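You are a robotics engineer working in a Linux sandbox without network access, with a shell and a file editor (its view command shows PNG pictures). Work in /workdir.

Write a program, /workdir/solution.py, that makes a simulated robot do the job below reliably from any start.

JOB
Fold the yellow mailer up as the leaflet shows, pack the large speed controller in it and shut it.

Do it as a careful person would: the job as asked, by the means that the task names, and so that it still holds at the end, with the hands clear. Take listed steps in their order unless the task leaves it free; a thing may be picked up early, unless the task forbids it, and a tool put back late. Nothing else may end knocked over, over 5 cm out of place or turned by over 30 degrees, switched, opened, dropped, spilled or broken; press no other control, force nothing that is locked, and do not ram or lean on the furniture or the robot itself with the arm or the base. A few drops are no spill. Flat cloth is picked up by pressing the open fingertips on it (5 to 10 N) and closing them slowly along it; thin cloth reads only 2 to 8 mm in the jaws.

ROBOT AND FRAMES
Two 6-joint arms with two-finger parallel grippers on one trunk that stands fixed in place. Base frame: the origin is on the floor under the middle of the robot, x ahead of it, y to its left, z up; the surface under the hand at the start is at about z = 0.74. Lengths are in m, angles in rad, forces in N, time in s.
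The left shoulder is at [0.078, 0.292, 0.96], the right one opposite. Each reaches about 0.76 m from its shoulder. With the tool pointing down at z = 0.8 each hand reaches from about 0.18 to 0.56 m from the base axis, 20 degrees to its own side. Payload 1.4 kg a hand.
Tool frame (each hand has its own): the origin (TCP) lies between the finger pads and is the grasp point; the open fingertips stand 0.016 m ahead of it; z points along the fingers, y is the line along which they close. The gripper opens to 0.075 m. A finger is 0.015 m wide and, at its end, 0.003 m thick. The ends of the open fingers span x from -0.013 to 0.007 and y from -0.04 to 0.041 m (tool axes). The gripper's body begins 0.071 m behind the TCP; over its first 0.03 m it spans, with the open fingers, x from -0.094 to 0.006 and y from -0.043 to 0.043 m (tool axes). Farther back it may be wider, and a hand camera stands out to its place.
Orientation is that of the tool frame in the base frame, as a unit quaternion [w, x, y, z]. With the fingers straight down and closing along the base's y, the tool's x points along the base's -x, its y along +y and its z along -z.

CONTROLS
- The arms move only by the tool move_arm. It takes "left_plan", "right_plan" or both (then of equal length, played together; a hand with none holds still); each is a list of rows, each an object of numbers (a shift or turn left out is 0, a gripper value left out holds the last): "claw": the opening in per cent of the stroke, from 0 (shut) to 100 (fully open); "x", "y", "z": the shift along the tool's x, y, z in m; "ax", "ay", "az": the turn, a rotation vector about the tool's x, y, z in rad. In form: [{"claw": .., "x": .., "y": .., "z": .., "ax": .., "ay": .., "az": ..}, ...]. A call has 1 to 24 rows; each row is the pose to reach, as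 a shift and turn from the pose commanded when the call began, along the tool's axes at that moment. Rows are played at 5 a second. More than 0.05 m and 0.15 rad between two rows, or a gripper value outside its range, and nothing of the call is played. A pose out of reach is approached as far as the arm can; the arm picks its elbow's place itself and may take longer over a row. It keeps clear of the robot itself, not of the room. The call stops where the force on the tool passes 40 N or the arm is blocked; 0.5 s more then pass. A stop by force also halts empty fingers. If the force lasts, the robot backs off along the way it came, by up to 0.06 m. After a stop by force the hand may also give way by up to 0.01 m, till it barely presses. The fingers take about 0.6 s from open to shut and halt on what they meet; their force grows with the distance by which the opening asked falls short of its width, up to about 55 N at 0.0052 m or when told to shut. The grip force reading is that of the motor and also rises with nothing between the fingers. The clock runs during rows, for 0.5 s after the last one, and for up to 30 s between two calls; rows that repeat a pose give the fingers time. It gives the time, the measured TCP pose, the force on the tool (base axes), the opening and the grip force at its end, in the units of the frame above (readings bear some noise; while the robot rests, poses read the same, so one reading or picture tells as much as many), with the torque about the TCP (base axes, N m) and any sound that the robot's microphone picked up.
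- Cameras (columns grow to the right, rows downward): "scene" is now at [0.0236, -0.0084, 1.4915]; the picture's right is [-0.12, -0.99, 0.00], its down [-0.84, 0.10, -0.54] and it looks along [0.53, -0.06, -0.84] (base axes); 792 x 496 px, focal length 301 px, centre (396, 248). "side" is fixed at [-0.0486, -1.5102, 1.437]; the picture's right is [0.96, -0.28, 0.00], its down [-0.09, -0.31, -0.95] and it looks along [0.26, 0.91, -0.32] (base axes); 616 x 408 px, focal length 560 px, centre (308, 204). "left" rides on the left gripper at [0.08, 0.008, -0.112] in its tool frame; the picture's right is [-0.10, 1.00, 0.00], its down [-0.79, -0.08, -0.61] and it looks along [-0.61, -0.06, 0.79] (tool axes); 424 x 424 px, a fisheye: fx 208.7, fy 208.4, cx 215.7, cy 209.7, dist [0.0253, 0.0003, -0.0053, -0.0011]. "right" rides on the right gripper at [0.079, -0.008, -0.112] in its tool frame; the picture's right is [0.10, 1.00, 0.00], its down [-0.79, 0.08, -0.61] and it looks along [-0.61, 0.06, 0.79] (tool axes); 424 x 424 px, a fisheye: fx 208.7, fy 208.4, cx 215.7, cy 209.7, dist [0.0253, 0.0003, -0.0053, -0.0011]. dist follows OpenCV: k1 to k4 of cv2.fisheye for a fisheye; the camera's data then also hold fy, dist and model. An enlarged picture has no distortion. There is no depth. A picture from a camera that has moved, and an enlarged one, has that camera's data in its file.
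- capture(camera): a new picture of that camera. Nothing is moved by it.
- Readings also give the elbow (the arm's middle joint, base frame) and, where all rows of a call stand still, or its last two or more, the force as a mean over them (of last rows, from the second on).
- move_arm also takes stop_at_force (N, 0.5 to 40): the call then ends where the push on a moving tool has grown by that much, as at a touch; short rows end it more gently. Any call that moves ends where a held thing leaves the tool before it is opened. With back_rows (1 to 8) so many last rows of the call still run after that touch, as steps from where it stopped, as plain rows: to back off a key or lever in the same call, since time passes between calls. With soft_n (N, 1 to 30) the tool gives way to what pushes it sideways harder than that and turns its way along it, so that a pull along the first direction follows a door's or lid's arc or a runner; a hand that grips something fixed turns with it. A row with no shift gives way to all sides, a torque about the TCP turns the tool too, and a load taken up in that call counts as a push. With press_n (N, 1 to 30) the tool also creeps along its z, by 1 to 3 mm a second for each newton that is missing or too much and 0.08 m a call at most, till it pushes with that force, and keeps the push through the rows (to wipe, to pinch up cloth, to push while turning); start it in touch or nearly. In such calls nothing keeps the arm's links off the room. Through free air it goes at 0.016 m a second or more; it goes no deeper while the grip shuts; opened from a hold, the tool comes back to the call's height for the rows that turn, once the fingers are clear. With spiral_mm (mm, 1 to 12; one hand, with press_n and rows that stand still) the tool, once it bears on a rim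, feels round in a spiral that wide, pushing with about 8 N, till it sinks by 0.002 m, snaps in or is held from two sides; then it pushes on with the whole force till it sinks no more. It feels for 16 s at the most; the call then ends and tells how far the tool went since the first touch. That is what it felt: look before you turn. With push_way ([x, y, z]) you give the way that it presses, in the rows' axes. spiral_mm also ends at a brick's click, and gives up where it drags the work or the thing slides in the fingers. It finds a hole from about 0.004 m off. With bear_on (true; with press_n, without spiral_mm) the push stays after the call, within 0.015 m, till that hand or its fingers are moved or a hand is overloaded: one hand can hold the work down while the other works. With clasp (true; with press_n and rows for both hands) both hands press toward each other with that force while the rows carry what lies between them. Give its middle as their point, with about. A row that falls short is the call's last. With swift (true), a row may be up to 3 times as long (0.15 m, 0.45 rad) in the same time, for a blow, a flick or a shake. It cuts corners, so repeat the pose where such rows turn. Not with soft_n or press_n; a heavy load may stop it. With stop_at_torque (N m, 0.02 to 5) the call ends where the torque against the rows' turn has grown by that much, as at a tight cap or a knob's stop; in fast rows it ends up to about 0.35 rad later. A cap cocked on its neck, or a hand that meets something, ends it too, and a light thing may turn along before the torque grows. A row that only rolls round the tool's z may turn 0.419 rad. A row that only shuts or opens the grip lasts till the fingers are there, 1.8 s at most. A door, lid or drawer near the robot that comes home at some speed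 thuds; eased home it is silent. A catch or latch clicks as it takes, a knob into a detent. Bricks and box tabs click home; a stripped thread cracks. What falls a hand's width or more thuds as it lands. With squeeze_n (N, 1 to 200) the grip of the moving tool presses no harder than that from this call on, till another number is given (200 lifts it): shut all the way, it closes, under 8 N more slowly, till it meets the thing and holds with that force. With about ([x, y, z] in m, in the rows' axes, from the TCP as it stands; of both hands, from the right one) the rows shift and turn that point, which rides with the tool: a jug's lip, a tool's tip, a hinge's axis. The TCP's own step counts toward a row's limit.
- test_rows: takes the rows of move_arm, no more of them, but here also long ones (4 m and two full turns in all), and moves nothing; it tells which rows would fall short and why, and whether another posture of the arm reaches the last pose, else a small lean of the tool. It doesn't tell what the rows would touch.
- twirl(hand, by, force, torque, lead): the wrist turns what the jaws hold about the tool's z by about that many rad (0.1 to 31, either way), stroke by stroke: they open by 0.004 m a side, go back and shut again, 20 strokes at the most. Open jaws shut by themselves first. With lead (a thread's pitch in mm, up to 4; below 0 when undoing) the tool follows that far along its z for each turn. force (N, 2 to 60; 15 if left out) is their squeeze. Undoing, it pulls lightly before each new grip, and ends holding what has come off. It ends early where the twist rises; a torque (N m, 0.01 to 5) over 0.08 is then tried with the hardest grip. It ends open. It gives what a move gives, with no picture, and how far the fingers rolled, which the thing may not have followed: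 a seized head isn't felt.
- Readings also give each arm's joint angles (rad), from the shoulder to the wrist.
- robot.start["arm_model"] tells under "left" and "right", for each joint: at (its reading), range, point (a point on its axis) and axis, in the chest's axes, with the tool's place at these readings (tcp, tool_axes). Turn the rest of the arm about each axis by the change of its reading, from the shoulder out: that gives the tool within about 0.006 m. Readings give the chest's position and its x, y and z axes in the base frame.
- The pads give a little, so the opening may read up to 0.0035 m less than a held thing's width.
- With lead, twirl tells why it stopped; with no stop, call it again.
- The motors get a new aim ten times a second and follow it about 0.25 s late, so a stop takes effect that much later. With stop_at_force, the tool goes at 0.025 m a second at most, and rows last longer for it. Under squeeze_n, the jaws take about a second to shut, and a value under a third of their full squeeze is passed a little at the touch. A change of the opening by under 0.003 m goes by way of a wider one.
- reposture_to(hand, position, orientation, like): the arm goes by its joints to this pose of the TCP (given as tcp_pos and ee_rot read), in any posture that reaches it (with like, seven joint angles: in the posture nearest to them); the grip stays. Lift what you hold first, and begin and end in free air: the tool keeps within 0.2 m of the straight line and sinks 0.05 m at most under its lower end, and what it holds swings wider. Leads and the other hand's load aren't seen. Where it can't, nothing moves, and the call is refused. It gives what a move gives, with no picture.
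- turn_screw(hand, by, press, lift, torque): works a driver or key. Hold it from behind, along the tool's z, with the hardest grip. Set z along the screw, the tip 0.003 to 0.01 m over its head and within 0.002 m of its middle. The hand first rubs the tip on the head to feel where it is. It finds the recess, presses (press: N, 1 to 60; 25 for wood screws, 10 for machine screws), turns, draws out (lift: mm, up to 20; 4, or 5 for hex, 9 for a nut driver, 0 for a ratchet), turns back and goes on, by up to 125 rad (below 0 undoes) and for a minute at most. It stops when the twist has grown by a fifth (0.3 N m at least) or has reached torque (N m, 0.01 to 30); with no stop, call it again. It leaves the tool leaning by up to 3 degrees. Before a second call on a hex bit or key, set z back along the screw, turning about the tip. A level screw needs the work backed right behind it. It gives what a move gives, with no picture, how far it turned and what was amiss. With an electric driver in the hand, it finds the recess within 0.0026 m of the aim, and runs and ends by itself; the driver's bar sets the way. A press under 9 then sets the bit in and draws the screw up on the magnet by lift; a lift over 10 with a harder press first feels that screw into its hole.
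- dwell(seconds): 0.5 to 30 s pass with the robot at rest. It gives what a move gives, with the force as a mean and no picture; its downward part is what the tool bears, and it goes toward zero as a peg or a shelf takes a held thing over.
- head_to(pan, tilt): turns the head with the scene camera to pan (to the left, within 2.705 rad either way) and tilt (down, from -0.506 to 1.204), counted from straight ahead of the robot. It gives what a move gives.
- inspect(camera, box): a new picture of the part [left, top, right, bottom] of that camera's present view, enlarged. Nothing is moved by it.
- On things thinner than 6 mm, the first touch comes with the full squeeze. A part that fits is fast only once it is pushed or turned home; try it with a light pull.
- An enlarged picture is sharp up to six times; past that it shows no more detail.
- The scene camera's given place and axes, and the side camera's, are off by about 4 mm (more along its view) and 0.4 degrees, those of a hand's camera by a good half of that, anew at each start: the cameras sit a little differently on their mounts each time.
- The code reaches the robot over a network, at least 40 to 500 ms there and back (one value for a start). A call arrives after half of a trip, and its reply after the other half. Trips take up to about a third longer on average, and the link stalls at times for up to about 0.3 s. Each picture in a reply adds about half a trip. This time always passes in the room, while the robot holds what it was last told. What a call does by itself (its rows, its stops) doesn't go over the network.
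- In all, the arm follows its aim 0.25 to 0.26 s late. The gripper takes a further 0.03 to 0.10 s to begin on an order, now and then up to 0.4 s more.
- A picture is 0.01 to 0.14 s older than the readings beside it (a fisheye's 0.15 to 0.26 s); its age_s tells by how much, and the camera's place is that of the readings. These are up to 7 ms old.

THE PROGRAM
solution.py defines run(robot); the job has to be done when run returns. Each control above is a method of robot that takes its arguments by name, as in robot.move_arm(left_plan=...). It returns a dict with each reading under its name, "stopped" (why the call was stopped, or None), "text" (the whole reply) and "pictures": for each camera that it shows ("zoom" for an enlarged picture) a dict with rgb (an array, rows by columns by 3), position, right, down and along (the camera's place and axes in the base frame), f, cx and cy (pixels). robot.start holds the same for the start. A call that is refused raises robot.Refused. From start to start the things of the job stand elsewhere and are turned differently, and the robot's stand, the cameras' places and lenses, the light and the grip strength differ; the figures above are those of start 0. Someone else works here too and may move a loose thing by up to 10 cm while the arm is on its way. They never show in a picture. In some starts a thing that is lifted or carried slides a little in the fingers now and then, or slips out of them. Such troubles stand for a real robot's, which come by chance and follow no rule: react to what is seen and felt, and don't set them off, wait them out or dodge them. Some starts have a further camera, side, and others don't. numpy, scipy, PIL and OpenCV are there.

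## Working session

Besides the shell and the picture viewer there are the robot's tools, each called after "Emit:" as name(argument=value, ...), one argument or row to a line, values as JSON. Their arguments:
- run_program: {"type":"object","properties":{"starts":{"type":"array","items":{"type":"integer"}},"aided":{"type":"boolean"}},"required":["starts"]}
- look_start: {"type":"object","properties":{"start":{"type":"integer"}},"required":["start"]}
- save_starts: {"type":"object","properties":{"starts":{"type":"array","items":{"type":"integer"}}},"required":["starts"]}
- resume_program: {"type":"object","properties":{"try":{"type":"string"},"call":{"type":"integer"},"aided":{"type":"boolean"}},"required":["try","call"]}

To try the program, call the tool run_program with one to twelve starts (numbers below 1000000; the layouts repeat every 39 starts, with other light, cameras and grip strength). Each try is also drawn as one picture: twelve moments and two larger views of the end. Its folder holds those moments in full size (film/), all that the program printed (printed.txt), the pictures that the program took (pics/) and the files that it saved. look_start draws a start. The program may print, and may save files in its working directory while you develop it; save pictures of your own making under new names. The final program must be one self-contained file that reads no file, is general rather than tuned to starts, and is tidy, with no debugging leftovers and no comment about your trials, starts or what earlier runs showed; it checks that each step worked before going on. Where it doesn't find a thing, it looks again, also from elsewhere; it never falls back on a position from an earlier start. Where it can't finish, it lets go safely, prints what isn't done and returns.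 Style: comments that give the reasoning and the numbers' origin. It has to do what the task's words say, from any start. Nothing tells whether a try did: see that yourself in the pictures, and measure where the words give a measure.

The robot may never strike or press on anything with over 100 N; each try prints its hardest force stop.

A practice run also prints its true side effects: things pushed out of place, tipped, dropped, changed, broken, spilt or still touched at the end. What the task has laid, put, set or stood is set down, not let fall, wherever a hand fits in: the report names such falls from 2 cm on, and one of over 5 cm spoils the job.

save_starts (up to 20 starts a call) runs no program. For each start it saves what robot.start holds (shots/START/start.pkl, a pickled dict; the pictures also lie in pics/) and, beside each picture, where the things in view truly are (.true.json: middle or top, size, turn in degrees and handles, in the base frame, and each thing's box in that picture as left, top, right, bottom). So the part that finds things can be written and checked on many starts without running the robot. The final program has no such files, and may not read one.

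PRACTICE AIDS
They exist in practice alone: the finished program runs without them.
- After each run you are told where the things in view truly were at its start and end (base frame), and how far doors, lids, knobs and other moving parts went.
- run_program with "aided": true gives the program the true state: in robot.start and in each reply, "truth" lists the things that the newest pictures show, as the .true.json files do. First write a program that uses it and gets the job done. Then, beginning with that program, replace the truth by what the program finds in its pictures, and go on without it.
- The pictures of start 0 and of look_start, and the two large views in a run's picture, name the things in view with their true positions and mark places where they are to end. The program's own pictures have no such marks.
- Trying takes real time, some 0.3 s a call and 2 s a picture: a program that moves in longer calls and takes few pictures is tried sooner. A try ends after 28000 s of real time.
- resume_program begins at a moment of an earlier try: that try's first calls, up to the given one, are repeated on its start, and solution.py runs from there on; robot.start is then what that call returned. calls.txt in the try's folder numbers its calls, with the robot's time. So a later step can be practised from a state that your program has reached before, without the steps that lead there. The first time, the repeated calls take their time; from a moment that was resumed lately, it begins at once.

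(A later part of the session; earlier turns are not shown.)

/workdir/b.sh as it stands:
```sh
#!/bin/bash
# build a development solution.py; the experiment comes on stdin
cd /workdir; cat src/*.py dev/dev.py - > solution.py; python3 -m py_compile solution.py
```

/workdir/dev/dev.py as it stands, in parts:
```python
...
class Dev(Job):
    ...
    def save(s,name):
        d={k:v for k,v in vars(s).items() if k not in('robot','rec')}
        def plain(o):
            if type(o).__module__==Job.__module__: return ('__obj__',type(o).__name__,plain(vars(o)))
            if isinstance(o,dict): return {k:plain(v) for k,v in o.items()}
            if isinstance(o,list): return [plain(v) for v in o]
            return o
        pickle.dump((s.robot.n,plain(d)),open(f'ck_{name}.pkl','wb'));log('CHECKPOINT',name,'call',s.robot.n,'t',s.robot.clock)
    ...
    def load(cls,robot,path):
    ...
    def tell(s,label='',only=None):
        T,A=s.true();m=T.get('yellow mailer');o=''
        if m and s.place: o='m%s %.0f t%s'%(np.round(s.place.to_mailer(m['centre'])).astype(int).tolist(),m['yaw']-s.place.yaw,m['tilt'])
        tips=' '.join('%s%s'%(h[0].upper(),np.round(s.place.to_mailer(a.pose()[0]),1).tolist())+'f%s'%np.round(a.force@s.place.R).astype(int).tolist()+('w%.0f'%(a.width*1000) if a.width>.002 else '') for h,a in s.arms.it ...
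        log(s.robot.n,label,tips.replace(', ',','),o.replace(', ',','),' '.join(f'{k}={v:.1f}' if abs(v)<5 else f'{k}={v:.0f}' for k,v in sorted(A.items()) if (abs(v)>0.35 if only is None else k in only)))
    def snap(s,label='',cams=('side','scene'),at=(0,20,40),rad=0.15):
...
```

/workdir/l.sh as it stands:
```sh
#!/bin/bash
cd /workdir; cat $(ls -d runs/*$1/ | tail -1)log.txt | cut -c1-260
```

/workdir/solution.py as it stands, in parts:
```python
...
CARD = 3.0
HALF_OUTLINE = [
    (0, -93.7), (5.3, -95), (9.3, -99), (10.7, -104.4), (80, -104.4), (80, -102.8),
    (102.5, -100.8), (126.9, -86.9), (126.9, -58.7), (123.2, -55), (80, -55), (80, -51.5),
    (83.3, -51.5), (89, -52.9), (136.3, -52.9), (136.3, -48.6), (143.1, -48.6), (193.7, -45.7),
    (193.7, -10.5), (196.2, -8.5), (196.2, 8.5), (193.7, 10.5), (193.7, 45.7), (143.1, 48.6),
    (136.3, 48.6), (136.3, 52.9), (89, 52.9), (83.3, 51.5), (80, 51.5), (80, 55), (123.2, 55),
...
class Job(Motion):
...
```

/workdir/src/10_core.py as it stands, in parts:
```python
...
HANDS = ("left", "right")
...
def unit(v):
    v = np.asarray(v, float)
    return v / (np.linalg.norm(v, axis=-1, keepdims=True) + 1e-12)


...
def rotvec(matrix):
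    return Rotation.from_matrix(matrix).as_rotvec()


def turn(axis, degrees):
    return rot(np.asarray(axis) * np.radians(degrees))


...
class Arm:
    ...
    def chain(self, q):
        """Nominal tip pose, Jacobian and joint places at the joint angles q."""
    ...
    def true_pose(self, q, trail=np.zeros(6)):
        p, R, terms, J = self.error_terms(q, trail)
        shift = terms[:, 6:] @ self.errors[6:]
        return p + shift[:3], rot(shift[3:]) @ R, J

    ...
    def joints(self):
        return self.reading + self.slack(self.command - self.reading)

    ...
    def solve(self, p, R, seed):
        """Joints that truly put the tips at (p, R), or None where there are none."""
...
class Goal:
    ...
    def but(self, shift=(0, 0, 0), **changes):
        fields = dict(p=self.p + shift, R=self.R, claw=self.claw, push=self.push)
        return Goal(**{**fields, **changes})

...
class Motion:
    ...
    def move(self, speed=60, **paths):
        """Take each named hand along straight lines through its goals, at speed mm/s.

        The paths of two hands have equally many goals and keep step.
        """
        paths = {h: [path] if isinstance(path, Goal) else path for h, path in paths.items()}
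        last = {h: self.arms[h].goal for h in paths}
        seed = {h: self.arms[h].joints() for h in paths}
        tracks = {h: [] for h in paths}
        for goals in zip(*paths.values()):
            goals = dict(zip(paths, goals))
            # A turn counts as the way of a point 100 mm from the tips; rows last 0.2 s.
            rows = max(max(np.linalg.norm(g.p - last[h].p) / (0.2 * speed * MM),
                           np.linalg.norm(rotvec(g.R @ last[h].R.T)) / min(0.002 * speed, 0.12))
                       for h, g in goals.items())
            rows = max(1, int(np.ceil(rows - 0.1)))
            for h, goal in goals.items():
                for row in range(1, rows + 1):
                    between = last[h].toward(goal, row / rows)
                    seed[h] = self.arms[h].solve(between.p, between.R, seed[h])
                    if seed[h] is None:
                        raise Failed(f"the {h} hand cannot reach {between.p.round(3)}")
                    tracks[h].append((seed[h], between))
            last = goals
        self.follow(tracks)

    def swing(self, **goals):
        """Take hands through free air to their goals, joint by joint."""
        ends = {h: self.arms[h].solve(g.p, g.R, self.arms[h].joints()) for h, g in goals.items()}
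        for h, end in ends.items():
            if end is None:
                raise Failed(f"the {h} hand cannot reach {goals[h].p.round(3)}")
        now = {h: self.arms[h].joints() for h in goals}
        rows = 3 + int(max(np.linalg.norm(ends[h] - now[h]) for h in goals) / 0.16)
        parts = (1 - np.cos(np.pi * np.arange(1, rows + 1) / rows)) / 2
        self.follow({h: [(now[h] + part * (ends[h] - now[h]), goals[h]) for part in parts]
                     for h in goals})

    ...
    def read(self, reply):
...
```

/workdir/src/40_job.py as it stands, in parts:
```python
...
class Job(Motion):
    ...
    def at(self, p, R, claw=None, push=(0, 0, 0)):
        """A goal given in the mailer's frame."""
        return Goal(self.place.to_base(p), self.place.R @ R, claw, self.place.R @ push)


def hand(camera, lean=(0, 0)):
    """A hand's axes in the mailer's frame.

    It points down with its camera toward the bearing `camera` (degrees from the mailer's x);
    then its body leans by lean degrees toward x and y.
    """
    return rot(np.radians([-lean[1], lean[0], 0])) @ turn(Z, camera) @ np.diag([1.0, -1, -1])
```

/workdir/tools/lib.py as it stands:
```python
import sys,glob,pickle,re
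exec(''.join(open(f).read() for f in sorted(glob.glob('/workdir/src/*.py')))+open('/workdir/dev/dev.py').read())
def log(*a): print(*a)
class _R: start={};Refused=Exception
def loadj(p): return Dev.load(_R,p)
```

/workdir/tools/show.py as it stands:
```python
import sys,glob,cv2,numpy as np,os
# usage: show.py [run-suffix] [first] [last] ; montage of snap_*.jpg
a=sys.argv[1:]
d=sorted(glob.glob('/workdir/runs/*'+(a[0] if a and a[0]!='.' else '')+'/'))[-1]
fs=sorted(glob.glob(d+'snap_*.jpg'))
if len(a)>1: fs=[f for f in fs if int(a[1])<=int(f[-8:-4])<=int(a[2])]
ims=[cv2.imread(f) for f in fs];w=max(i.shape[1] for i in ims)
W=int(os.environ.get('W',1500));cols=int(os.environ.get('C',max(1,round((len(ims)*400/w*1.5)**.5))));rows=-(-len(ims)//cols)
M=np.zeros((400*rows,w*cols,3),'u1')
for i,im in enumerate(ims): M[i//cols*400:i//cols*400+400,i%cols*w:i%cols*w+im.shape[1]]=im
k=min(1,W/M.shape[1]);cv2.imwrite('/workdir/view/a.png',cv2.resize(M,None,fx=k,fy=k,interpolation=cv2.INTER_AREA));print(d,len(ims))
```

View /workdir/view/a.png

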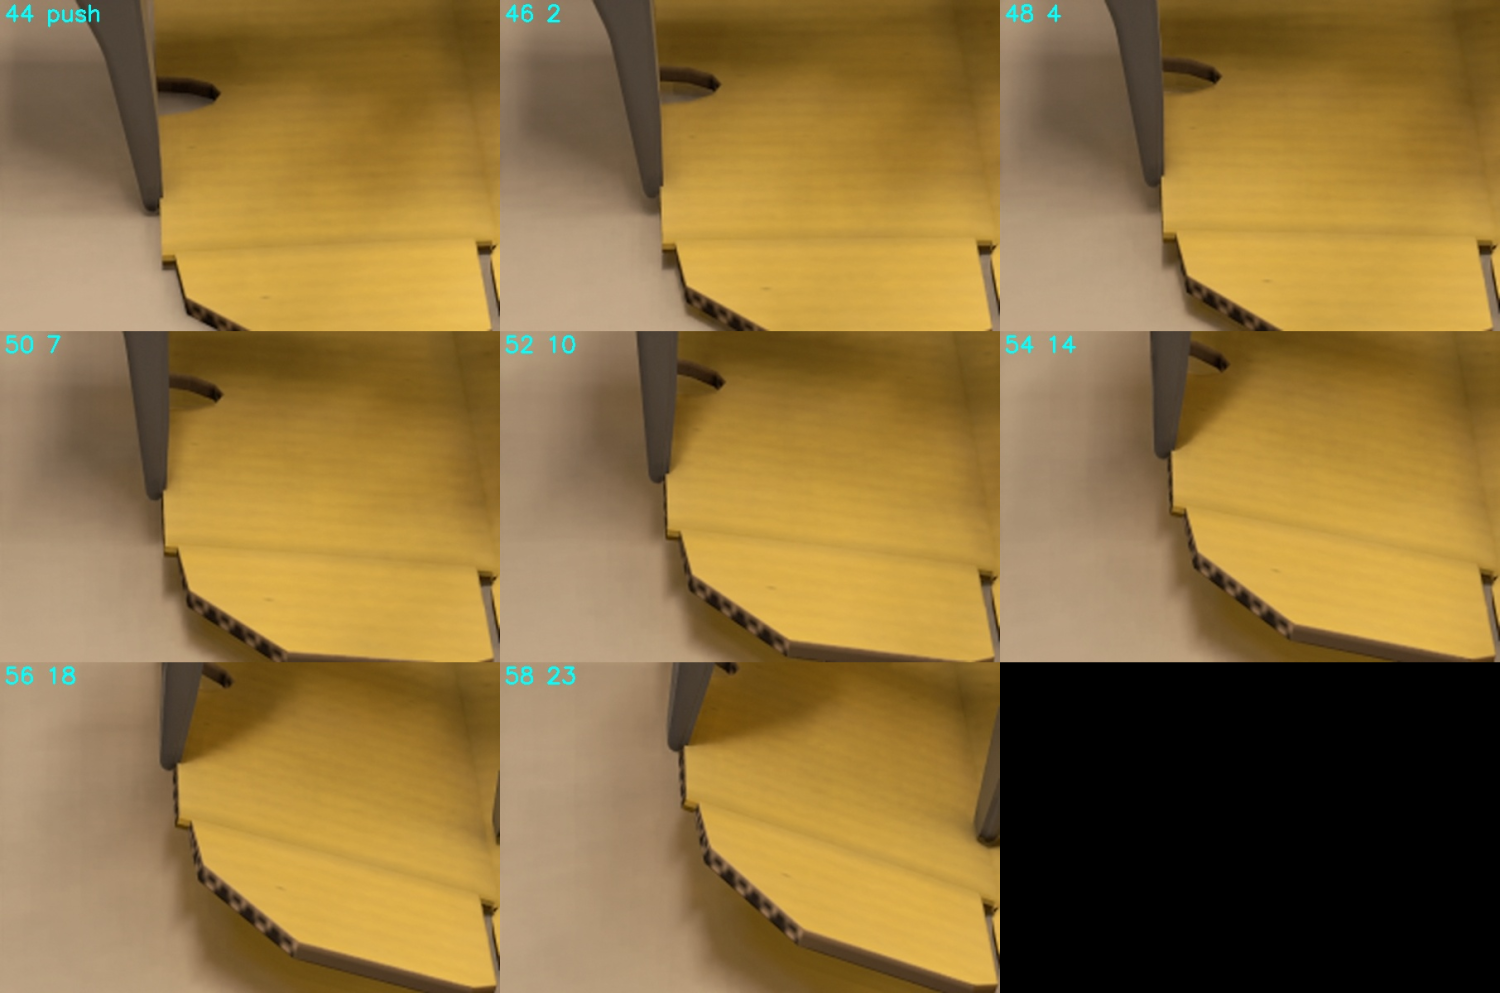

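```bash
cd /workdir; ./b.sh <<'E'
RESUME='009_start28/ck_placed.pkl'
def onehand(j,h,H,u,L,cam,sq,P,a):
    H=np.array(H,float);u=np.array(u,float)
    hd=lambda l:hand(cam,-u[:2]*l)
    M=H+u*(L+6-37)
    j.swing(**{h:j.at(M+Z*50,hd(0),100)})
    j.move(40,**{h:[j.at(M+Z*6,hd(-3)),j.at(M+Z*3,hd(-3),push=(0,0,-P))]})
    j.options=dict(squeeze_n=sq)
    j.move(20,**{h:j.at(M+Z*3,hd(-3),40,push=(0,0,-P))});j.tell()
    w=j.arms[h].width*1000;d=w-L
    c,s=np.cos(np.radians(a)),np.sin(np.radians(a))
    A=H-u*d+Z*3.5;B=H+u*L*c+Z*(1+L*s);lean=np.degrees(np.arctan2(B[2]-A[2],(B-A)@u))
    j.move(25,**{h:j.at((A+B)/2,hd(lean),push=(0,0,-P))});j.tell(a)
def experiment(j):
    onehand(j,'right',(55,-51.5,0),-Y,53,0,18,22,20)
    RL=hand(180,(-12,-22))
    j.swing(left=j.at((-60,-125,50),RL,0))
    j.move(40,left=[j.at((-60,-122,6),RL),j.at((-60,-103,6),RL)]);j.snap('under',('side','left'),at=(0,-70,20),rad=.1)
    j.move(40,right=j.arms['right'].goal.but(claw=100,push=(0,0,0)));j.tell('open')
    RR=hand(290,(35,0))
    j.move(40,right=[j.at((55,-70,50),hand(0)),j.at((30,20,40),RR,0),j.at((0,20,6),RR),j.at((0,20,5),RR,push=(0,0,-15))]);j.tell('hold')
    j.save('under')
    def arc(a,r=38,off=6):
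        c,s=np.cos(np.radians(a)),np.sin(np.radians(a))
        return j.at((-30,-51.5-r*c-off*s,1.5+r*s-off*c),RL)
    for top in (50,70,90,110,130):
        j.move(30,left=[arc(a) for a in range(30,top+1,10)]);j.tell(top)
        if top in(90,130): j.snap('top',('side','left'),at=(0,-70,20),rad=.1)
        j.move(40,left=[arc(a) for a in range(top-10,20,-10)]+[j.at((-30,-108,8),RL)]);j.tell('back')
    j.robot.dwell(seconds=10);j.tell()
    j.snap('end',('side','left'),at=(0,-70,20),rad=.1)
E
```

```text
(no output)
```

Emit:
resume_program(
  try="009_start28",
  call=37,
  aided=true,
)

```text
start 28: the program ran to its end; ended at 84 s after 5 calls; force stops 0; side effects: return box is still touched; return box front is still touched; picture: runs/018_start28/film.png
truly, at the start (base frame, m): yellow mailer middle [0.406, 0.127, 0.741], turned -70.0 degrees; large speed controller middle [0.524, -0.156, 0.758], turned 98.0 degrees; yellow mailer inside top [0.41, 0.128, 0.743], turned -70.0 degrees; blue plug middle [0.372, -0.531, 0.746], turned -180.0 degrees; orange plug middle [0.317, -0.531, 0.746], turned -180.0 degrees; blue lead middle [0.375, -0.415, 0.743]; orange lead middle [0.32, -0.415, 0.743]; red plug middle [0.262, -0.529, 0.746], turned -180.0 degrees; red lead middle [0.265, -0.415, 0.743]; yellow mailer left front ear middle [0.299, 0.197, 0.741], turned to -0.0 degrees (shut 90.0, open 0.0); yellow mailer left outer wall middle [0.369, 0.23, 0.741], turned to -0.0 degrees (shut 90.0, open 0.0); yellow mailer front wall middle [0.333, 0.1, 0.741], turned to 0.0 degrees (shut 90.0, open 0.0); blue plug middle [0.372, -0.298, 0.746], turned 0.0 degrees; yellow mailer left wall top middle [0.359, 0.258, 0.741], turned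 to -0.0 degrees (shut 90.0, open 0.0); orange plug middle [0.317, -0.298, 0.746], turned 0.0 degrees; yellow mailer left inner wall middle [0.349, 0.285, 0.741], turned to -0.0 degrees (shut 90.0, open 0.0)
truly, at the end (base frame, m): yellow mailer middle [0.385, 0.077, 0.741], turned -75.0 degrees; large speed controller middle [0.524, -0.156, 0.758], turned 98.0 degrees; yellow mailer inside top [0.389, 0.078, 0.743], turned -75.0 degrees; yellow mailer right front ear middle [0.338, -0.041, 0.75], turned to 0.0 degrees (shut 90.0, open 0.0); yellow mailer front wall middle [0.311, 0.058, 0.751], turned to 20.6 degrees (shut 90.0, open 0.0); yellow mailer right outer wall middle [0.413, -0.029, 0.742], turned to 0.1 degrees (shut 90.0, open 0.0); yellow mailer right wall top middle [0.42, -0.058, 0.742], turned to 0.0 degrees (shut 90.0, open 0.0); yellow mailer left wall top middle [0.349, 0.213, 0.742], turned to -0.0 degrees (shut 90.0, open 0.0); yellow mailer left inner wall middle [0.342, 0.241, 0.742], turned to -0.0 degrees (shut 90.0, open 0.0); yellow mailer right inner wall middle [0.428, -0.086, 0.742], turned to -0.0 degrees (shut 90.0, open 0.0); yellow mailer left outer wall middle [0.357, 0.184, 0.742], turned to 0.1 degrees (shut 90.0, open 0.0); yellow mailer left front ear middle [0.286, 0.157, 0.75], turned to 0.0 degrees (shut 90.0, open 0.0); yellow mailer right back ear middle [0.485, -0.002, 0.742], turned to 0.0 degrees (shut 90.0, open 0.0); yellow mailer back wall middle [0.46, 0.097, 0.742], turned to -0.0 degrees (shut 90.0, open 0.0); yellow mailer left back ear middle [0.433, 0.196, 0.742], turned to 0.2 degrees (shut 90.0, open 0.0); yellow mailer left lid wing middle [0.512, 0.205, 0.742], turned to 0.1 degrees (shut 90.0, open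 0.0)
truly, parts that move: yellow mailer left front ear turns from 90 (shut) to 0 (open) degrees: -0 at the start, -0 to -0 on the way, 0 at the end; yellow mailer left outer wall turns from 90 (shut) to 0 (open) degrees: -0 at the start, -0 to 0.1 on the way, 0.1 at the end; yellow mailer front wall turns from 90 (shut) to 0 (open) degrees: 0 at the start, 0 to 22.2 on the way, 20.6 at the end; yellow mailer left wall top turns from 90 (shut) to 0 (open) degrees: -0 at the start, -0 to -0 on the way, -0 at the end; yellow mailer left inner wall turns from 90 (shut) to 0 (open) degrees: -0 at the start, -0 to -0 on the way, -0 at the end; yellow mailer right front ear turns from 90 (shut) to 0 (open) degrees: 0 at the start, 0 to 0 on the way, 0 at the end; yellow mailer right outer wall turns from 90 (shut) to 0 (open) degrees: 0 at the start, 0 to 0.1 on the way, 0.1 at the end; yellow mailer right wall top turns from 90 (shut) to 0 (open) degrees: 0 at the start, 0 to 0 on the way, 0 at the end
ine 272, in follow
    self.play({h: [plan[i] for i in part] for h, plan in plans.items()})
    ~~~~~~~~~^^^^^^^^^^^^^^^^^^^^^^^^^^^^^^^^^^^^^^^^^^^^^^^^^^^^^^^^^^^
  File "solution.py", line 300, in play
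    raise Failed(reply["stopped"] or "a hand fell short")
<run_path>.Failed: a hand fell short
```

```bash
cd /workdir; ./l.sh; python3 tools/show.py
```

```text
40  R[55.0,-79.6,1.2]f[1,-2,14]w64 m[1,-1,1] 0 t0 F=0.8
41 20 R[57.4,-78.0,8.5]f[-1,-4,25]w59 m[1,-1,1] 0 t0 F=22
  !! 42 ['left hand out of reach, approached as far as the arm can: row 10 (row 10: the arm would meet the other arm; short by 0.024 m and 0.07 rad)']
Traceback (most recent call last):
  File "solution.py", line 653, in run
    try: experiment(j)
         ~~~~~~~~~~^^^
  File "solution.py", line 673, in experiment
    j.swing(left=j.at((-60,-125,50),RL,0))
    ~~~~~~~^^^^^^^^^^^^^^^^^^^^^^^^^^^^^^^
  File "solution.py", line 249, in swing
    self.follow({h: [(now[h] + part * (ends[h] - now[h]), goals[h]) for part in parts]
    ~~~~~~~~~~~^^^^^^^^^^^^^^^^^^^^^^^^^^^^^^^^^^^^^^^^^^^^^^^^^^^^^^^^^^^^^^^^^^^^^^^
  File "solution.py", line 648, in follow
    super().follow(tracks,*a,**k)
    ~~~~~~~~~~~~~~^^^^^^^^^^^^^^^
  File "solution.py", line 272, in follow
    self.play({h: [plan[i] for i in part] for h, plan in plans.items()})
    ~~~~~~~~~^^^^^^^^^^^^^^^^^^^^^^^^^^^^^^^^^^^^^^^^^^^^^^^^^^^^^^^^^^^
  File "solution.py", line 300, in play
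    raise Failed(reply["stopped"] or "a hand fell short")
<run_path>.Failed: a hand fell short

Traceback (most recent call last):
  File "/workdir/tools/show.py", line 7, in <module>
    ims=[cv2.imread(f) for f in fs];w=max(i.shape[1] for i in ims)
                                      ~~~^^^^^^^^^^^^^^^^^^^^^^^^^
ValueError: max() iterable argument is empty
```

View /workdir/view/a.png

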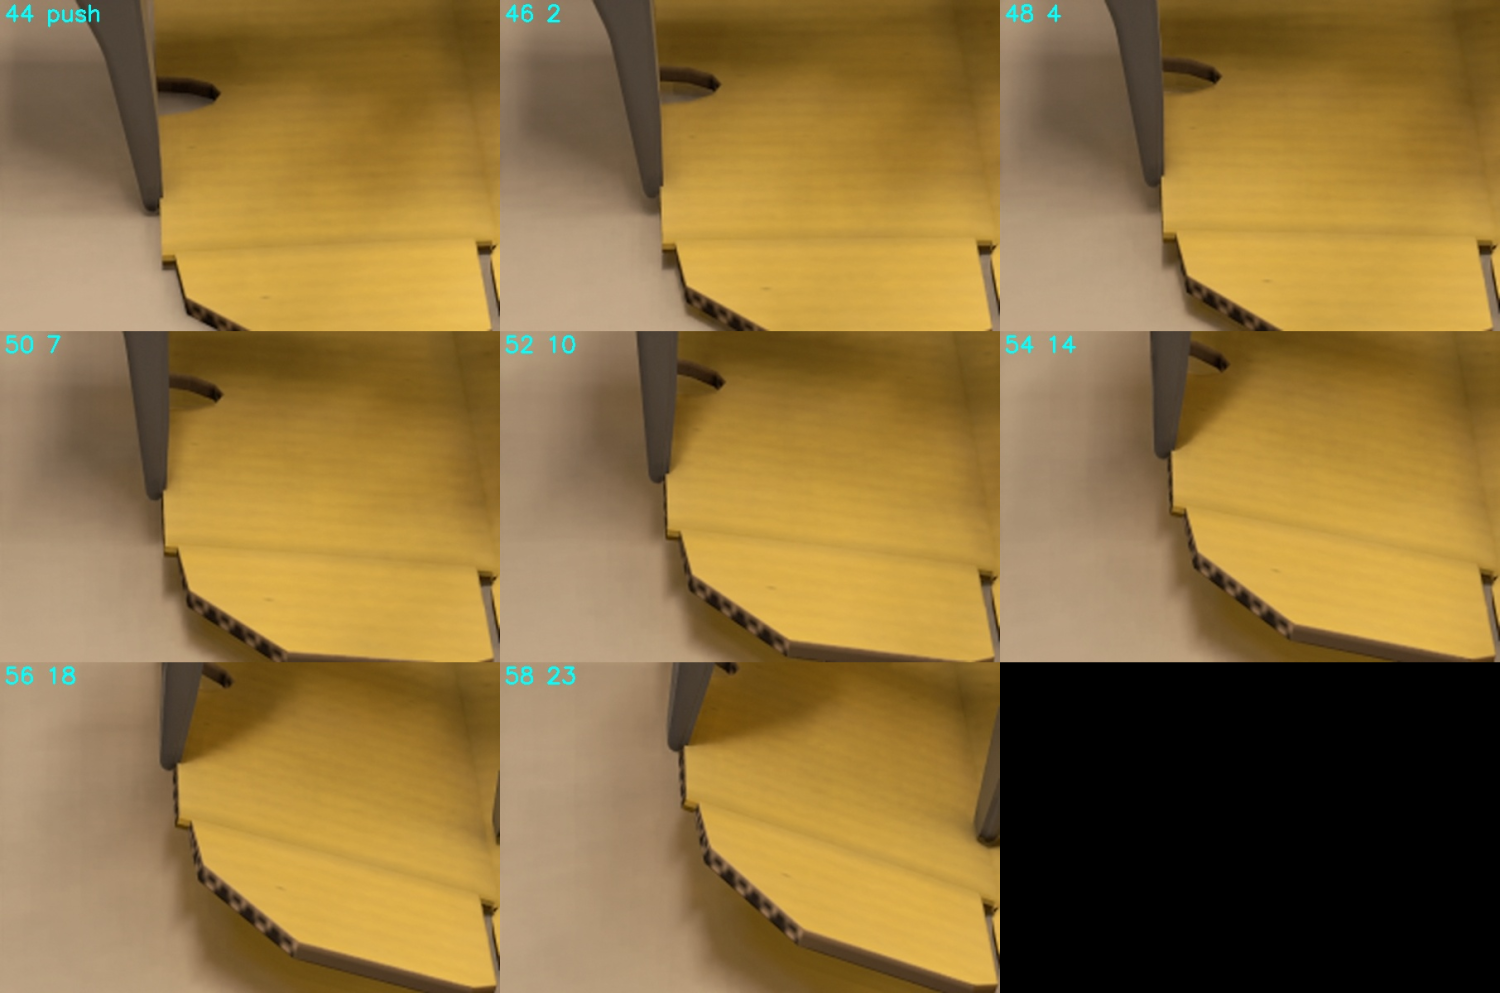

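```bash
cd /workdir; cat > tools/geom.py <<'E'
from scipy.spatial import cKDTree
def _box(x,y,z,st=6):
    P=np.array(np.meshgrid(*[np.linspace(a,b,max(2,int((b-a)/st)+1)) for a,b in(x,y,z)])).reshape(3,-1).T
    return P[np.any((P==[x[0],y[0],z[0]])|(P==[x[1],y[1],z[1]]),1)]
_G={}
def gripper(w):
    w=int(round(w))
    if w not in _G:
        f=[]
        for u in list(np.arange(0,30,2.))+list(np.arange(30,78,4.)):
            h=np.interp(u,[0,3,27,63,75],[1.5,3,7.7,23,23]);x0=np.interp(u,[0,75],[-5,-94]) if 0 else np.interp(u,[0,20,35,50,62,75],[-5,-24,-39,-58,-78,-94])
            for s in(-1,1):
                for x in np.linspace(x0,6,max(3,int((6-x0)/4))):
                    for y in(0,h): f.append((x,s*(w/2+y),-u))
        r=40+23*w/75
        a=np.radians(np.arange(0,360,15))
        parts=dict(finger=np.array(f),rack=_box((-94,6),(-r,r),(-103,-78)),motor=np.array([(-44+28*np.cos(t),28*np.sin(t),-z) for t in a for z in range(103,150,7)]),
          cam=np.vstack([_box((68,100),(-20,20),(-152,-120)),[(x,0,-125-(x+16)*.1) for x in range(-16,70,5)]]))
        _G[w]=np.vstack(list(parts.values())),np.concatenate([[k]*len(v) for k,v in parts.items()])
    return _G[w]
def links(arm,q):
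    at=arm.chain(q)[3]*1000;t=np.linspace(0,1,10,endpoint=False)[:,None]
    return np.vstack([at[i]+t*(at[i+1]-at[i]) for i in range(2,5)]+[at[5:]])
def cloud(p,R,w): return gripper(w)[0]@R.T+p*1000
def deck(P): return np.linalg.norm(np.maximum(0,np.c_[P[:,0]-150,P[:,2]-893,810-P[:,2]]),axis=1)
E
python3 - <<'E'
exec(open('/workdir/tools/lib.py').read());exec(open('/workdir/tools/geom.py').read())
j=loadj('009_start28/ck_placed.pkl');a=j.arms['right']
def nom(a,p,R):
    q=a.joints()
    for _ in range(40):
        n,nR,J,at=a.chain(q);s=np.linalg.solve(J,np.r_[p-n,rotvec(R@nR.T)]);q=q+s*min(1,.4/(1e-9+np.abs(s).max()))
    return q
for c,RL,ps,RR,t in pickle.load(open('/workdir/runs/013_start28/probe.pkl','rb')):
    m=re.match(r"right hand would fall short: .*?\(row (\d+): the arm would meet the robot's body; short by ([\d.]+) m",t)
    if m:
        i=int(m[1])-1;p=ps[i]+unit(ps[0]-ps[1])*float(m[2])*(i>0);q=nom(a,p,RR)
        d=deck(cloud(p,RR,0));l=deck(links(a,q));k=d.argmin()
        print(i,m[2],(p*1000).round(),'grip %.0f'%d[k],gripper(0)[1][k],cloud(p,RR,0)[k].round(),'link %.0f'%l.min(),q)
E
```

```text
0 0.027 [ 218. -223.  887.] grip 12 cam [ 115. -341.  905.] link 133 [-0.3 -0.3  2.6  0.9  0.7 -0.7]
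0 0.178 [ 247. -206.  631.] grip 61 motor [ 200. -250.  776.] link 43 [ 0.1  1.   2.8 -1.   0.9 -1.2]
0 0.04 [ 159. -275.  774.] grip 0 finger [ 150. -268.  835.] link 67 [ 0.3  0.   2.7  0.6  1.5 -0.5]
0 0.107 [ 174. -245.  833.] grip 0 finger [ 149. -264.  875.] link 85 [-0.1 -0.6  2.8  0.8  1.3  0.6]
0 0.092 [ 255. -213.  704.] grip 9 cam [ 153. -318.  802.] link 124 [-0.   0.5  2.6 -0.2  0.9 -0.5]
0 0.087 [ 272. -189.  655.] grip 18 cam [ 167. -193.  804.] link 154 [ 0.3  0.7  2.4 -0.1  1.5  0.6]
0 0.07 [ 263. -185.  631.] grip 50 motor [ 175. -169.  767.] link 11 [ 0.7  1.1  2.8 -1.1  1.5 -1.6]
8 0.006 [ 311. -208.  833.] grip 0 cam [ 150. -286.  867.] link 132 [-0.1 -0.1  2.8 -0.2  0.9  0.2]
0 0.105 [ 205. -228.  815.] grip 0 finger [ 148. -220.  863.] link 62 [ 1.  -0.6  2.9  0.4  2.  -0. ]
0 0.09 [ 325. -175.  706.] grip 25 cam [ 167. -209.  791.] link 112 [ 0.4  0.5  2.7 -0.5  1.5  0.2]
0 0.032 [ 282. -248.  737.] grip 0 cam [ 146. -293.  850.] link 137 [-0.2  0.4  2.6 -0.   1.1  0.2]
0 0.07 [ 320. -243.  752.] grip 31 cam [ 171. -344.  787.] link 111 [-0.2  0.3  2.8 -0.4  0.8 -0.5]
0 0.139 [ 196. -148.  656.] grip 2 motor [ 150. -115.  808.] link 16 [ 1.   0.7  2.7 -0.3  1.5 -1.5]
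0 0.071 [ 261. -277.  830.] grip 2 cam [ 118. -290.  895.] link 124 [-0.1 -0.4  2.7  0.4  1.4  0.2]
0 0.082 [ 176. -246.  694.] grip 23 rack [ 170. -285.  797.] link 85 [ 0.1  0.6  2.6  0.2  1.1 -1.3]
0 0.03 [ 221. -211.  708.] grip 0 cam [ 149. -266.  859.] link 96 [-0.3  0.8  2.6 -0.   0.9  0.5]
22 0.008 [254.  -1. 813.] grip 0 cam [ 147. -134.  876.] link 113 [ 0.9  0.2  2.5 -0.1  1.4  0.2]
15 0.009 [322.  11. 762.] grip 7 cam [157.   1. 842.] link 136 [ 0.9  0.5  2.2 -0.   1.9  0.8]
0 0.083 [ 174. -209.  685.] grip 0 rack [ 130. -155.  811.] link 49 [ 0.7  0.6  2.6  0.3  1.4 -1.6]
0 0.103 [ 185. -273.  749.] grip 0 cam [ 121. -346.  885.] link 66 [-0.6  0.6  2.6  0.5  1.  -0. ]
```

```bash
cd /workdir; cat > src/30_mailer.py <<'E'


# ---------------------------------------------------------------- the folding mailer

def panel_table():
    """Each panel's parent, its direction and hinge distance from the middle, and its shape."""
    def both_x(half):
        return half + [(-x, y) for x, y in half[::-1]]

    def both_y(half):
        return half + [(x, -y) for x, y in half[::-1]]
    panels = {
        "floor": (None, Y, 0, both_x([(83.3, -51.5), (83.3, 51.5)])),
        "front": ("floor", -Y, 51.5, both_x([(5.3, -95), (10.7, -104.4), (80, -104.4),
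                                             (80, -51.5)])),
        "back": ("floor", Y, 51.5, both_x([(80, 51.5), (80, 104.4)])),
        "lid": ("back", Y, 104.4, both_x([(72.2, 104.4), (72.2, 204)])),
        "flap": ("lid", Y, 204, both_x([(67.3, 204), *HALF_OUTLINE[-5:]]))}
    ear = [(80, 55), (123.2, 55), (126.9, 58.7), (126.9, 86.9), (102.5, 100.8), (80, 102.8)]
    for side, s in (("left", -1), ("right", 1)):
        for name, parent, hinge, shape in (
                ("front ear", "front", 80, [(x, -y) for x, y in ear[::-1]]),
                ("back ear", "back", 80, ear),
                ("outer", "floor", 83.3, both_y([(83.3, -51.5), (89, -52.9), (136.3, -52.9)])),
                ("top", side + " outer", 136.3, both_y([(136.3, -48.6), (143.1, -48.6)])),
                ("inner", side + " top", 143.1, both_y([(143.1, -48.6), (193.7, -45.7)])),
                ("wing", "lid", 72.2, HALF_OUTLINE[-15:-6])):
            panels[f"{side} {name}"] = parent, s * X, hinge, [(s * x, y) for x, y in shape[::s]]
    return panels


PANELS = panel_table()


def panel_frames(angles):
    """For each panel the (R, t) that takes its flat points to where the folds put them."""
    frames = {}
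    for name, (parent, out, hinge, _) in PANELS.items():
        R, t = frames.get(parent, (np.eye(3), np.zeros(3)))
        fold, pivot = turn(np.cross(out, Z), angles.get(name, 0)), out * hinge + Z * CARD / 2
        frames[name] = R @ fold, t + R @ (pivot - fold @ pivot)
    return frames
E
cat > tools/dry.py <<'E'
# offline kinematic dry run of solution.py's experiment
import sys,pickle,re,glob
src=open('/workdir/solution.py').read();exec(src);exec(open('/workdir/tools/geom.py').read())
def log(*a): pass
class FakeRobot:
    start={};Refused=Exception
    def __getattr__(s,n): return lambda **k: {'text':''}
def clearances(j,qs,ws):
    out={};P={};Lk={}
    for h in HANDS:
        a=j.arms[h];p,R=a.chain(qs[h])[:2];P[h]=cloud(p,R,ws[h]);Lk[h]=links(a,qs[h])
    ll=cKDTree(Lk['left']).query(Lk['right'])[0].min()-105
    gl=min(cKDTree(Lk['left']).query(P['right'][::3])[0].min(),cKDTree(Lk['right']).query(P['left'][::3])[0].min())-55
    return min(ll,gl),min(deck(P[h]).min() for h in HANDS)-10
class Dry(Dev):
    def tell(s,*a,**k): pass
    def snap(s,*a,**k): pass
    def save(s,*a,**k): pass
    def read(s,*a): pass
    def play(s,plans,**o):
        for i in range(len(next(iter(plans.values())))):
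            for h in plans:
                s.arms[h].command=plans[h][i][0]
                if plans[h][i][1] is not None: s.arms[h].claw=plans[h][i][1];s.arms[h].width=.00075*plans[h][i][1]
                if s.options.get('squeeze_n',200)<100: s.arms[h].width=.06
            if i%2==0: s.worst=np.minimum(s.worst,clearances(s,{h:s.arms[h].command for h in HANDS},{h:s.arms[h].width*1000 for h in HANDS}))
        s.options={}
    def follow(s,tracks,*a,**k):
        s.worst=np.array([999.,999]);Job.follow(s,tracks,*a,**k);gg=(999,);lim=9;lag=0;tb=999
        n=len(next(iter(tracks.values())))
        for i in list(range(0,n,2))+[n-1]:
            for h in tracks: s.arms[h].reading=tracks[h][i][0]
            P={h:cloud(*s.arms[h].true_pose(s.arms[h].reading)[:2],s.arms[h].width*1000) for h in HANDS}
            d,ix=cKDTree(P['left']).query(P['right'],distance_upper_bound=60);k=d.argmin()
            if d[k]<gg[0]: gg=(round(d[k]),str(gripper(s.arms['left'].width*1000)[1][ix[k]]),str(gripper(s.arms['right'].width*1000)[1][k]))
            for h in tracks:
                a=s.arms[h];lim=min(lim,np.abs(a.limits-a.reading[:,None]).min());tb=min(tb,P[h][gripper(a.width*1000)[0][:,2]<-30,2].min()-740)
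        fr=[f for f in traceback.extract_stack() if f.filename=='<string>' and f.name not in('move','swing','follow','run')]
        bad=s.worst.min()<5 or gg[0]<12 or lim<.08 or tb<8
        if bad or '-v' in sys.argv: print('BAD' if bad else 'ok ','keep %.0f deck %.0f table %.0f lim %.2f'%(*s.worst,tb,lim),gg if gg[0]<999 else '',src.split('\n')[fr[-1].lineno-1].strip()[:100])
if __name__=='__main__':
    j=Dry.load(FakeRobot(),RESUME or '009_start28/ck_placed.pkl')
    try: experiment(j);print('dry done')
    except Failed as e:
        fr=[f for f in traceback.extract_tb(e.__traceback__) if f.filename=='<string>' and f.name not in('move','swing','follow')]
        print(e,src.split('\n')[fr[-1].lineno-1].strip()[:140])
E
sed -i 's/cannot reach {between.p.round(3)}/cannot reach {between.p.round(3).tolist()}/; s/cannot reach {goals\[h\].p.round(3)}/cannot reach {goals[h].p.round(3).tolist()}/' src/10_core.py
sed -n '/^RESUME=.009/,$p' solution.py > exp/e1.py; ./b.sh < exp/e1.py; time python3 tools/dry.py
```

```text
BAD keep -26 deck -10 table 76 lim 0.12 (2, 'finger', 'rack') j.swing(left=j.at((-60,-125,50),RL,0))
BAD keep 3 deck -10 table 32 lim 0.44 (1, 'rack', 'rack') j.move(40,left=[j.at((-60,-122,6),RL),j.at((-60,-103,6),RL)]);j.snap('under',('side','left'),at=(0,-
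BAD keep -1 deck 9 table 31 lim 0.42 (1, 'rack', 'rack') j.move(40,right=j.arms['right'].goal.but(claw=100,push=(0,0,0)));j.tell('open')
BAD keep -21 deck 9 table 26 lim 0.48 (2, 'rack', 'rack') j.move(40,right=[j.at((55,-70,50),hand(0)),j.at((30,20,40),RR,0),j.at((0,20,6),RR),j.at((0,20,5),RR,
BAD keep 38 deck 4 table 33 lim 0.48 (44, 'finger', 'cam') j.move(30,left=[arc(a) for a in range(30,top+1,10)]);j.tell(top)
BAD keep 50 deck -2 table 34 lim 0.58 (44, 'rack', 'cam') j.move(40,left=[arc(a) for a in range(top-10,20,-10)]+[j.at((-30,-108,8),RL)]);j.tell('back')
BAD keep 42 deck -2 table 34 lim 0.58 (44, 'rack', 'cam') j.move(40,left=[arc(a) for a in range(top-10,20,-10)]+[j.at((-30,-108,8),RL)]);j.tell('back')
BAD keep 32 deck -2 table 34 lim 0.58 (44, 'rack', 'cam') j.move(40,left=[arc(a) for a in range(top-10,20,-10)]+[j.at((-30,-108,8),RL)]);j.tell('back')
BAD keep 32 deck -2 table 34 lim 0.58 (43, 'finger', 'cam') j.move(40,left=[arc(a) for a in range(top-10,20,-10)]+[j.at((-30,-108,8),RL)]);j.tell('back')
BAD keep 28 deck -2 table 34 lim 0.58 (39, 'finger', 'cam') j.move(40,left=[arc(a) for a in range(top-10,20,-10)]+[j.at((-30,-108,8),RL)]);j.tell('back')
dry done
real	0m1.055s
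user	0m1.132s
sys	0m0.078s
```

```bash
cd /workdir; python3 - <<'E'
s=open('exp/e1.py').read()
s=s.replace("RL=hand(180,(-12,-22))","RL=hand(165,(-40,-15))").replace("j.swing(left=j.at((-60,-125,50),RL,0))","j.swing(left=j.at((-70,-85,150),RL,0));j.move(left=j.at((-70,-120,50),RL,0))").replace("(-60,-122,6)","(-70,-118,7)").replace("(-60,-103,6)","(-70,-102,7)")
s=s.replace("RR=hand(290,(35,0))","RR=hand(270,(40,0))").replace("j.at((55,-70,50),hand(0)),j.at((30,20,40),RR,0),j.at((0,20,6),RR),j.at((0,20,5)","j.at((90,-50,60),hand(0)),j.at((60,20,40),RR,0),j.at((10,10,7),RR),j.at((10,10,6)")
open('exp/e1.py','w').write(s)
E
./b.sh < exp/e1.py; time python3 tools/dry.py
```

```text
the left hand cannot reach [0.252, 0.115, 0.79] j.swing(left=j.at((-70,-85,150),RL,0));j.move(left=j.at((-70,-120,50),RL,0))
real	0m0.451s
user	0m0.608s
sys	0m0.036s
```

```bash
cd /workdir; cat > exp/e2.py <<'E'
RESUME='009_start28/ck_placed.pkl'
def onehand(j,h,H,u,L,cam,sq,P,angs):
    H=np.array(H,float);u=np.array(u,float)
    hd=lambda l:hand(cam,-u[:2]*l)
    M=H+u*(L+5-37.5)
    j.swing(**{h:j.at(M+Z*50,hd(0),100)})
    j.move(40,**{h:[j.at(M+Z*6,hd(-3)),j.at(M+Z*3,hd(-3),push=(0,0,-P))]});j.tell()
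    j.options=dict(squeeze_n=sq)
    j.move(20,**{h:j.at(M+Z*3,hd(-3),40,push=(0,0,-P))});j.robot.dwell(seconds=1);j.read(j.robot.last);j.tell()
    w=j.arms[h].width*1000;d=w-L
    for a in angs:
        c,s=np.cos(np.radians(a)),np.sin(np.radians(a))
        A=H-u*d+Z*3.5;B=H+u*L*c+Z*(1+L*s);lean=np.degrees(np.arctan2(B[2]-A[2],(B-A)@u))
        j.move(25,**{h:j.at((A+B)/2,hd(lean),push=(0,0,-P))});j.tell(a)
    j.snap('up',('side',h),at=M+Z*10,rad=.07)
    j.move(30,**{h:j.arms[h].goal.but(claw=100,push=(0,0,-2))});j.tell('open')
    j.move(30,**{h:j.arms[h].goal.but((0,0,.06),push=(0,0,0))});j.tell('off')
    j.robot.dwell(seconds=5);j.tell()
def experiment(j):
    onehand(j,'right',(45,-51.5,0),-Y,53,0,15,26,(10,22))
    onehand(j,'right',(80,73,0),X,47,270,15,26,(10,20,30,40,50))
    onehand(j,'right',(143,25,0),X,50.6,270,15,26,(10,20,30,40,50))
E
./b.sh < exp/e2.py; time python3 tools/dry.py
```

```text
the right hand cannot reach [0.481, 0.006, 0.79] j.swing(**{h:j.at(M+Z*50,hd(0),100)})
real	0m0.488s
user	0m0.641s
sys	0m0.040s
```

Emit:
resume_program(
  try="009_start28",
  call=37,
  aided=true,
)

```text
start 28: the program ran to its end; ended at 95 s after 12 calls; force stops 0; side effects: none; picture: runs/019_start28/film.png
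truly, at the start (base frame, m): yellow mailer middle [0.406, 0.127, 0.741], turned -70.0 degrees; large speed controller middle [0.524, -0.156, 0.758], turned 98.0 degrees; yellow mailer inside top [0.41, 0.128, 0.743], turned -70.0 degrees; blue plug middle [0.372, -0.531, 0.746], turned -180.0 degrees; orange plug middle [0.317, -0.531, 0.746], turned -180.0 degrees; blue lead middle [0.375, -0.415, 0.743]; orange lead middle [0.32, -0.415, 0.743]; red plug middle [0.262, -0.529, 0.746], turned -180.0 degrees; red lead middle [0.265, -0.415, 0.743]; yellow mailer left front ear middle [0.299, 0.197, 0.741], turned to -0.0 degrees (shut 90.0, open 0.0); yellow mailer left outer wall middle [0.369, 0.23, 0.741], turned to -0.0 degrees (shut 90.0, open 0.0); yellow mailer front wall middle [0.333, 0.1, 0.741], turned to 0.0 degrees (shut 90.0, open 0.0); blue plug middle [0.372, -0.298, 0.746], turned 0.0 degrees; yellow mailer left wall top middle [0.359, 0.258, 0.741], turned to -0.0 degrees (shut 90.0, open 0.0); orange plug middle [0.317, -0.298, 0.746], turned 0.0 degrees; yellow mailer left inner wall middle [0.349, 0.285, 0.741], turned to -0.0 degrees (shut 90.0, open 0.0)
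truly, at the end (base frame, m): yellow mailer middle [0.386, 0.078, 0.742], turned -75.0 degrees; large speed controller middle [0.524, -0.156, 0.758], turned 98.0 degrees; yellow mailer inside top [0.39, 0.079, 0.743], turned -75.0 degrees; yellow mailer front wall middle [0.311, 0.058, 0.744], turned to 5.3 degrees (shut 90.0, open 0.0); yellow mailer right front ear middle [0.338, -0.04, 0.744], turned to 0.0 degrees (shut 90.0, open 0.0); yellow mailer right outer wall middle [0.414, -0.028, 0.742], turned to 0.1 degrees (shut 90.0, open 0.0); yellow mailer right wall top middle [0.421, -0.057, 0.742], turned to 0.0 degrees (shut 90.0, open 0.0); yellow mailer right inner wall middle [0.429, -0.085, 0.742], turned to -0.0 degrees (shut 90.0, open 0.0); yellow mailer back wall middle [0.461, 0.098, 0.742], turned to -0.0 degrees (shut 90.0, open 0.0); yellow mailer left front ear middle [0.286, 0.157, 0.744], turned to 0.0 degrees (shut 90.0, open 0.0); yellow mailer right back ear middle [0.486, -0.001, 0.742], turned to 0.0 degrees (shut 90.0, open 0.0); yellow mailer left outer wall middle [0.358, 0.184, 0.742], turned to 0.1 degrees (shut 90.0, open 0.0); yellow mailer left wall top middle [0.35, 0.213, 0.742], turned to -0.0 degrees (shut 90.0, open 0.0); yellow mailer left back ear middle [0.434, 0.196, 0.742], turned to 0.2 degrees (shut 90.0, open 0.0); yellow mailer lid middle [0.535, 0.117, 0.742], turned to -0.0 degrees (shut 90.0, open 0.0); yellow mailer right lid wing middle [0.559, 0.029, 0.742], turned to 0.0 degrees (shut 90.0, open 0.0)
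truly, parts that move: yellow mailer left front ear turns from 90 (shut) to 0 (open) degrees: -0 at the start, -0 to -0 on the way, 0 at the end; yellow mailer left outer wall turns from 90 (shut) to 0 (open) degrees: -0 at the start, -0 to 0.1 on the way, 0.1 at the end; yellow mailer front wall turns from 90 (shut) to 0 (open) degrees: 0 at the start, 0 to 22.9 on the way, 5.3 at the end; yellow mailer left wall top turns from 90 (shut) to 0 (open) degrees: -0 at the start, -0 to -0 on the way, -0 at the end; yellow mailer left inner wall turns from 90 (shut) to 0 (open) degrees: -0 at the start, -0 to -0 on the way, -0 at the end; yellow mailer right front ear turns from 90 (shut) to 0 (open) degrees: 0 at the start, 0 to 0 on the way, 0 at the end; yellow mailer right outer wall turns from 90 (shut) to 0 (open) degrees: 0 at the start, 0 to 0.1 on the way, 0.1 at the end; yellow mailer right wall top turns from 90 (shut) to 0 (open) degrees: 0 at the start, 0 to 0 on the way, 0 at the end
on.py", line 704, in onehand
    j.swing(**{h:j.at(M+Z*50,hd(0),100)})
    ~~~~~~~^^^^^^^^^^^^^^^^^^^^^^^^^^^^^^
  File "solution.py", line 245, in swing
    raise Failed(f"the {h} hand cannot reach {goals[h].p.round(3).tolist()}")
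<run_path>.Failed: the right hand cannot reach [0.481, 0.006, 0.79]
```

```bash
cd /workdir; ./l.sh; python3 tools/show.py
```

```text
39  R[45.5,-79.1,-2.8]f[-3,3,27]w74 m[1,2,1] 0 t0 
41  R[45.9,-77.3,-0.0]f[0,-1,17]w68 m[0,-1,1] 0 t0 
42 10 R[46.7,-76.7,2.9]f[-1,-6,25]w68 m[0,0,1] 0 t0 F=11
43 22 R[47.3,-73.4,8.2]f[-1,-3,25]w66 m[0,0,1] 0 t0 F=23
46 snap up R[47.3,-73.4,8.2]f[-1,-3,25]w66 m[0,0,1] 0 t0 F=23
47 open R[49.1,-76.8,14.6]f[-2,2,4]w75 m[0,0,1] 0 t0 F=5
48 off R[45.7,-71.1,67.6]f[-1,-1,-1]w75 m[0,0,2] 0 t0 F=5
49  R[45.7,-71.1,67.6]f[-1,-1,-1]w75 m[0,0,2] 0 t0 F=5
Traceback (most recent call last):
  File "solution.py", line 695, in run
    try: experiment(j)
         ~~~~~~~~~~^^^
  File "solution.py", line 719, in experiment
    onehand(j,'right',(80,73,0),X,47,270,15,26,(10,20,30,40,50))
    ~~~~~~~^^^^^^^^^^^^^^^^^^^^^^^^^^^^^^^^^^^^^^^^^^^^^^^^^^^^^
  File "solution.py", line 704, in onehand
    j.swing(**{h:j.at(M+Z*50,hd(0),100)})
    ~~~~~~~^^^^^^^^^^^^^^^^^^^^^^^^^^^^^^
  File "solution.py", line 245, in swing
    raise Failed(f"the {h} hand cannot reach {goals[h].p.round(3).tolist()}")
<run_path>.Failed: the right hand cannot reach [0.481, 0.006, 0.79]

/workdir/runs/019_start28/ 1
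```

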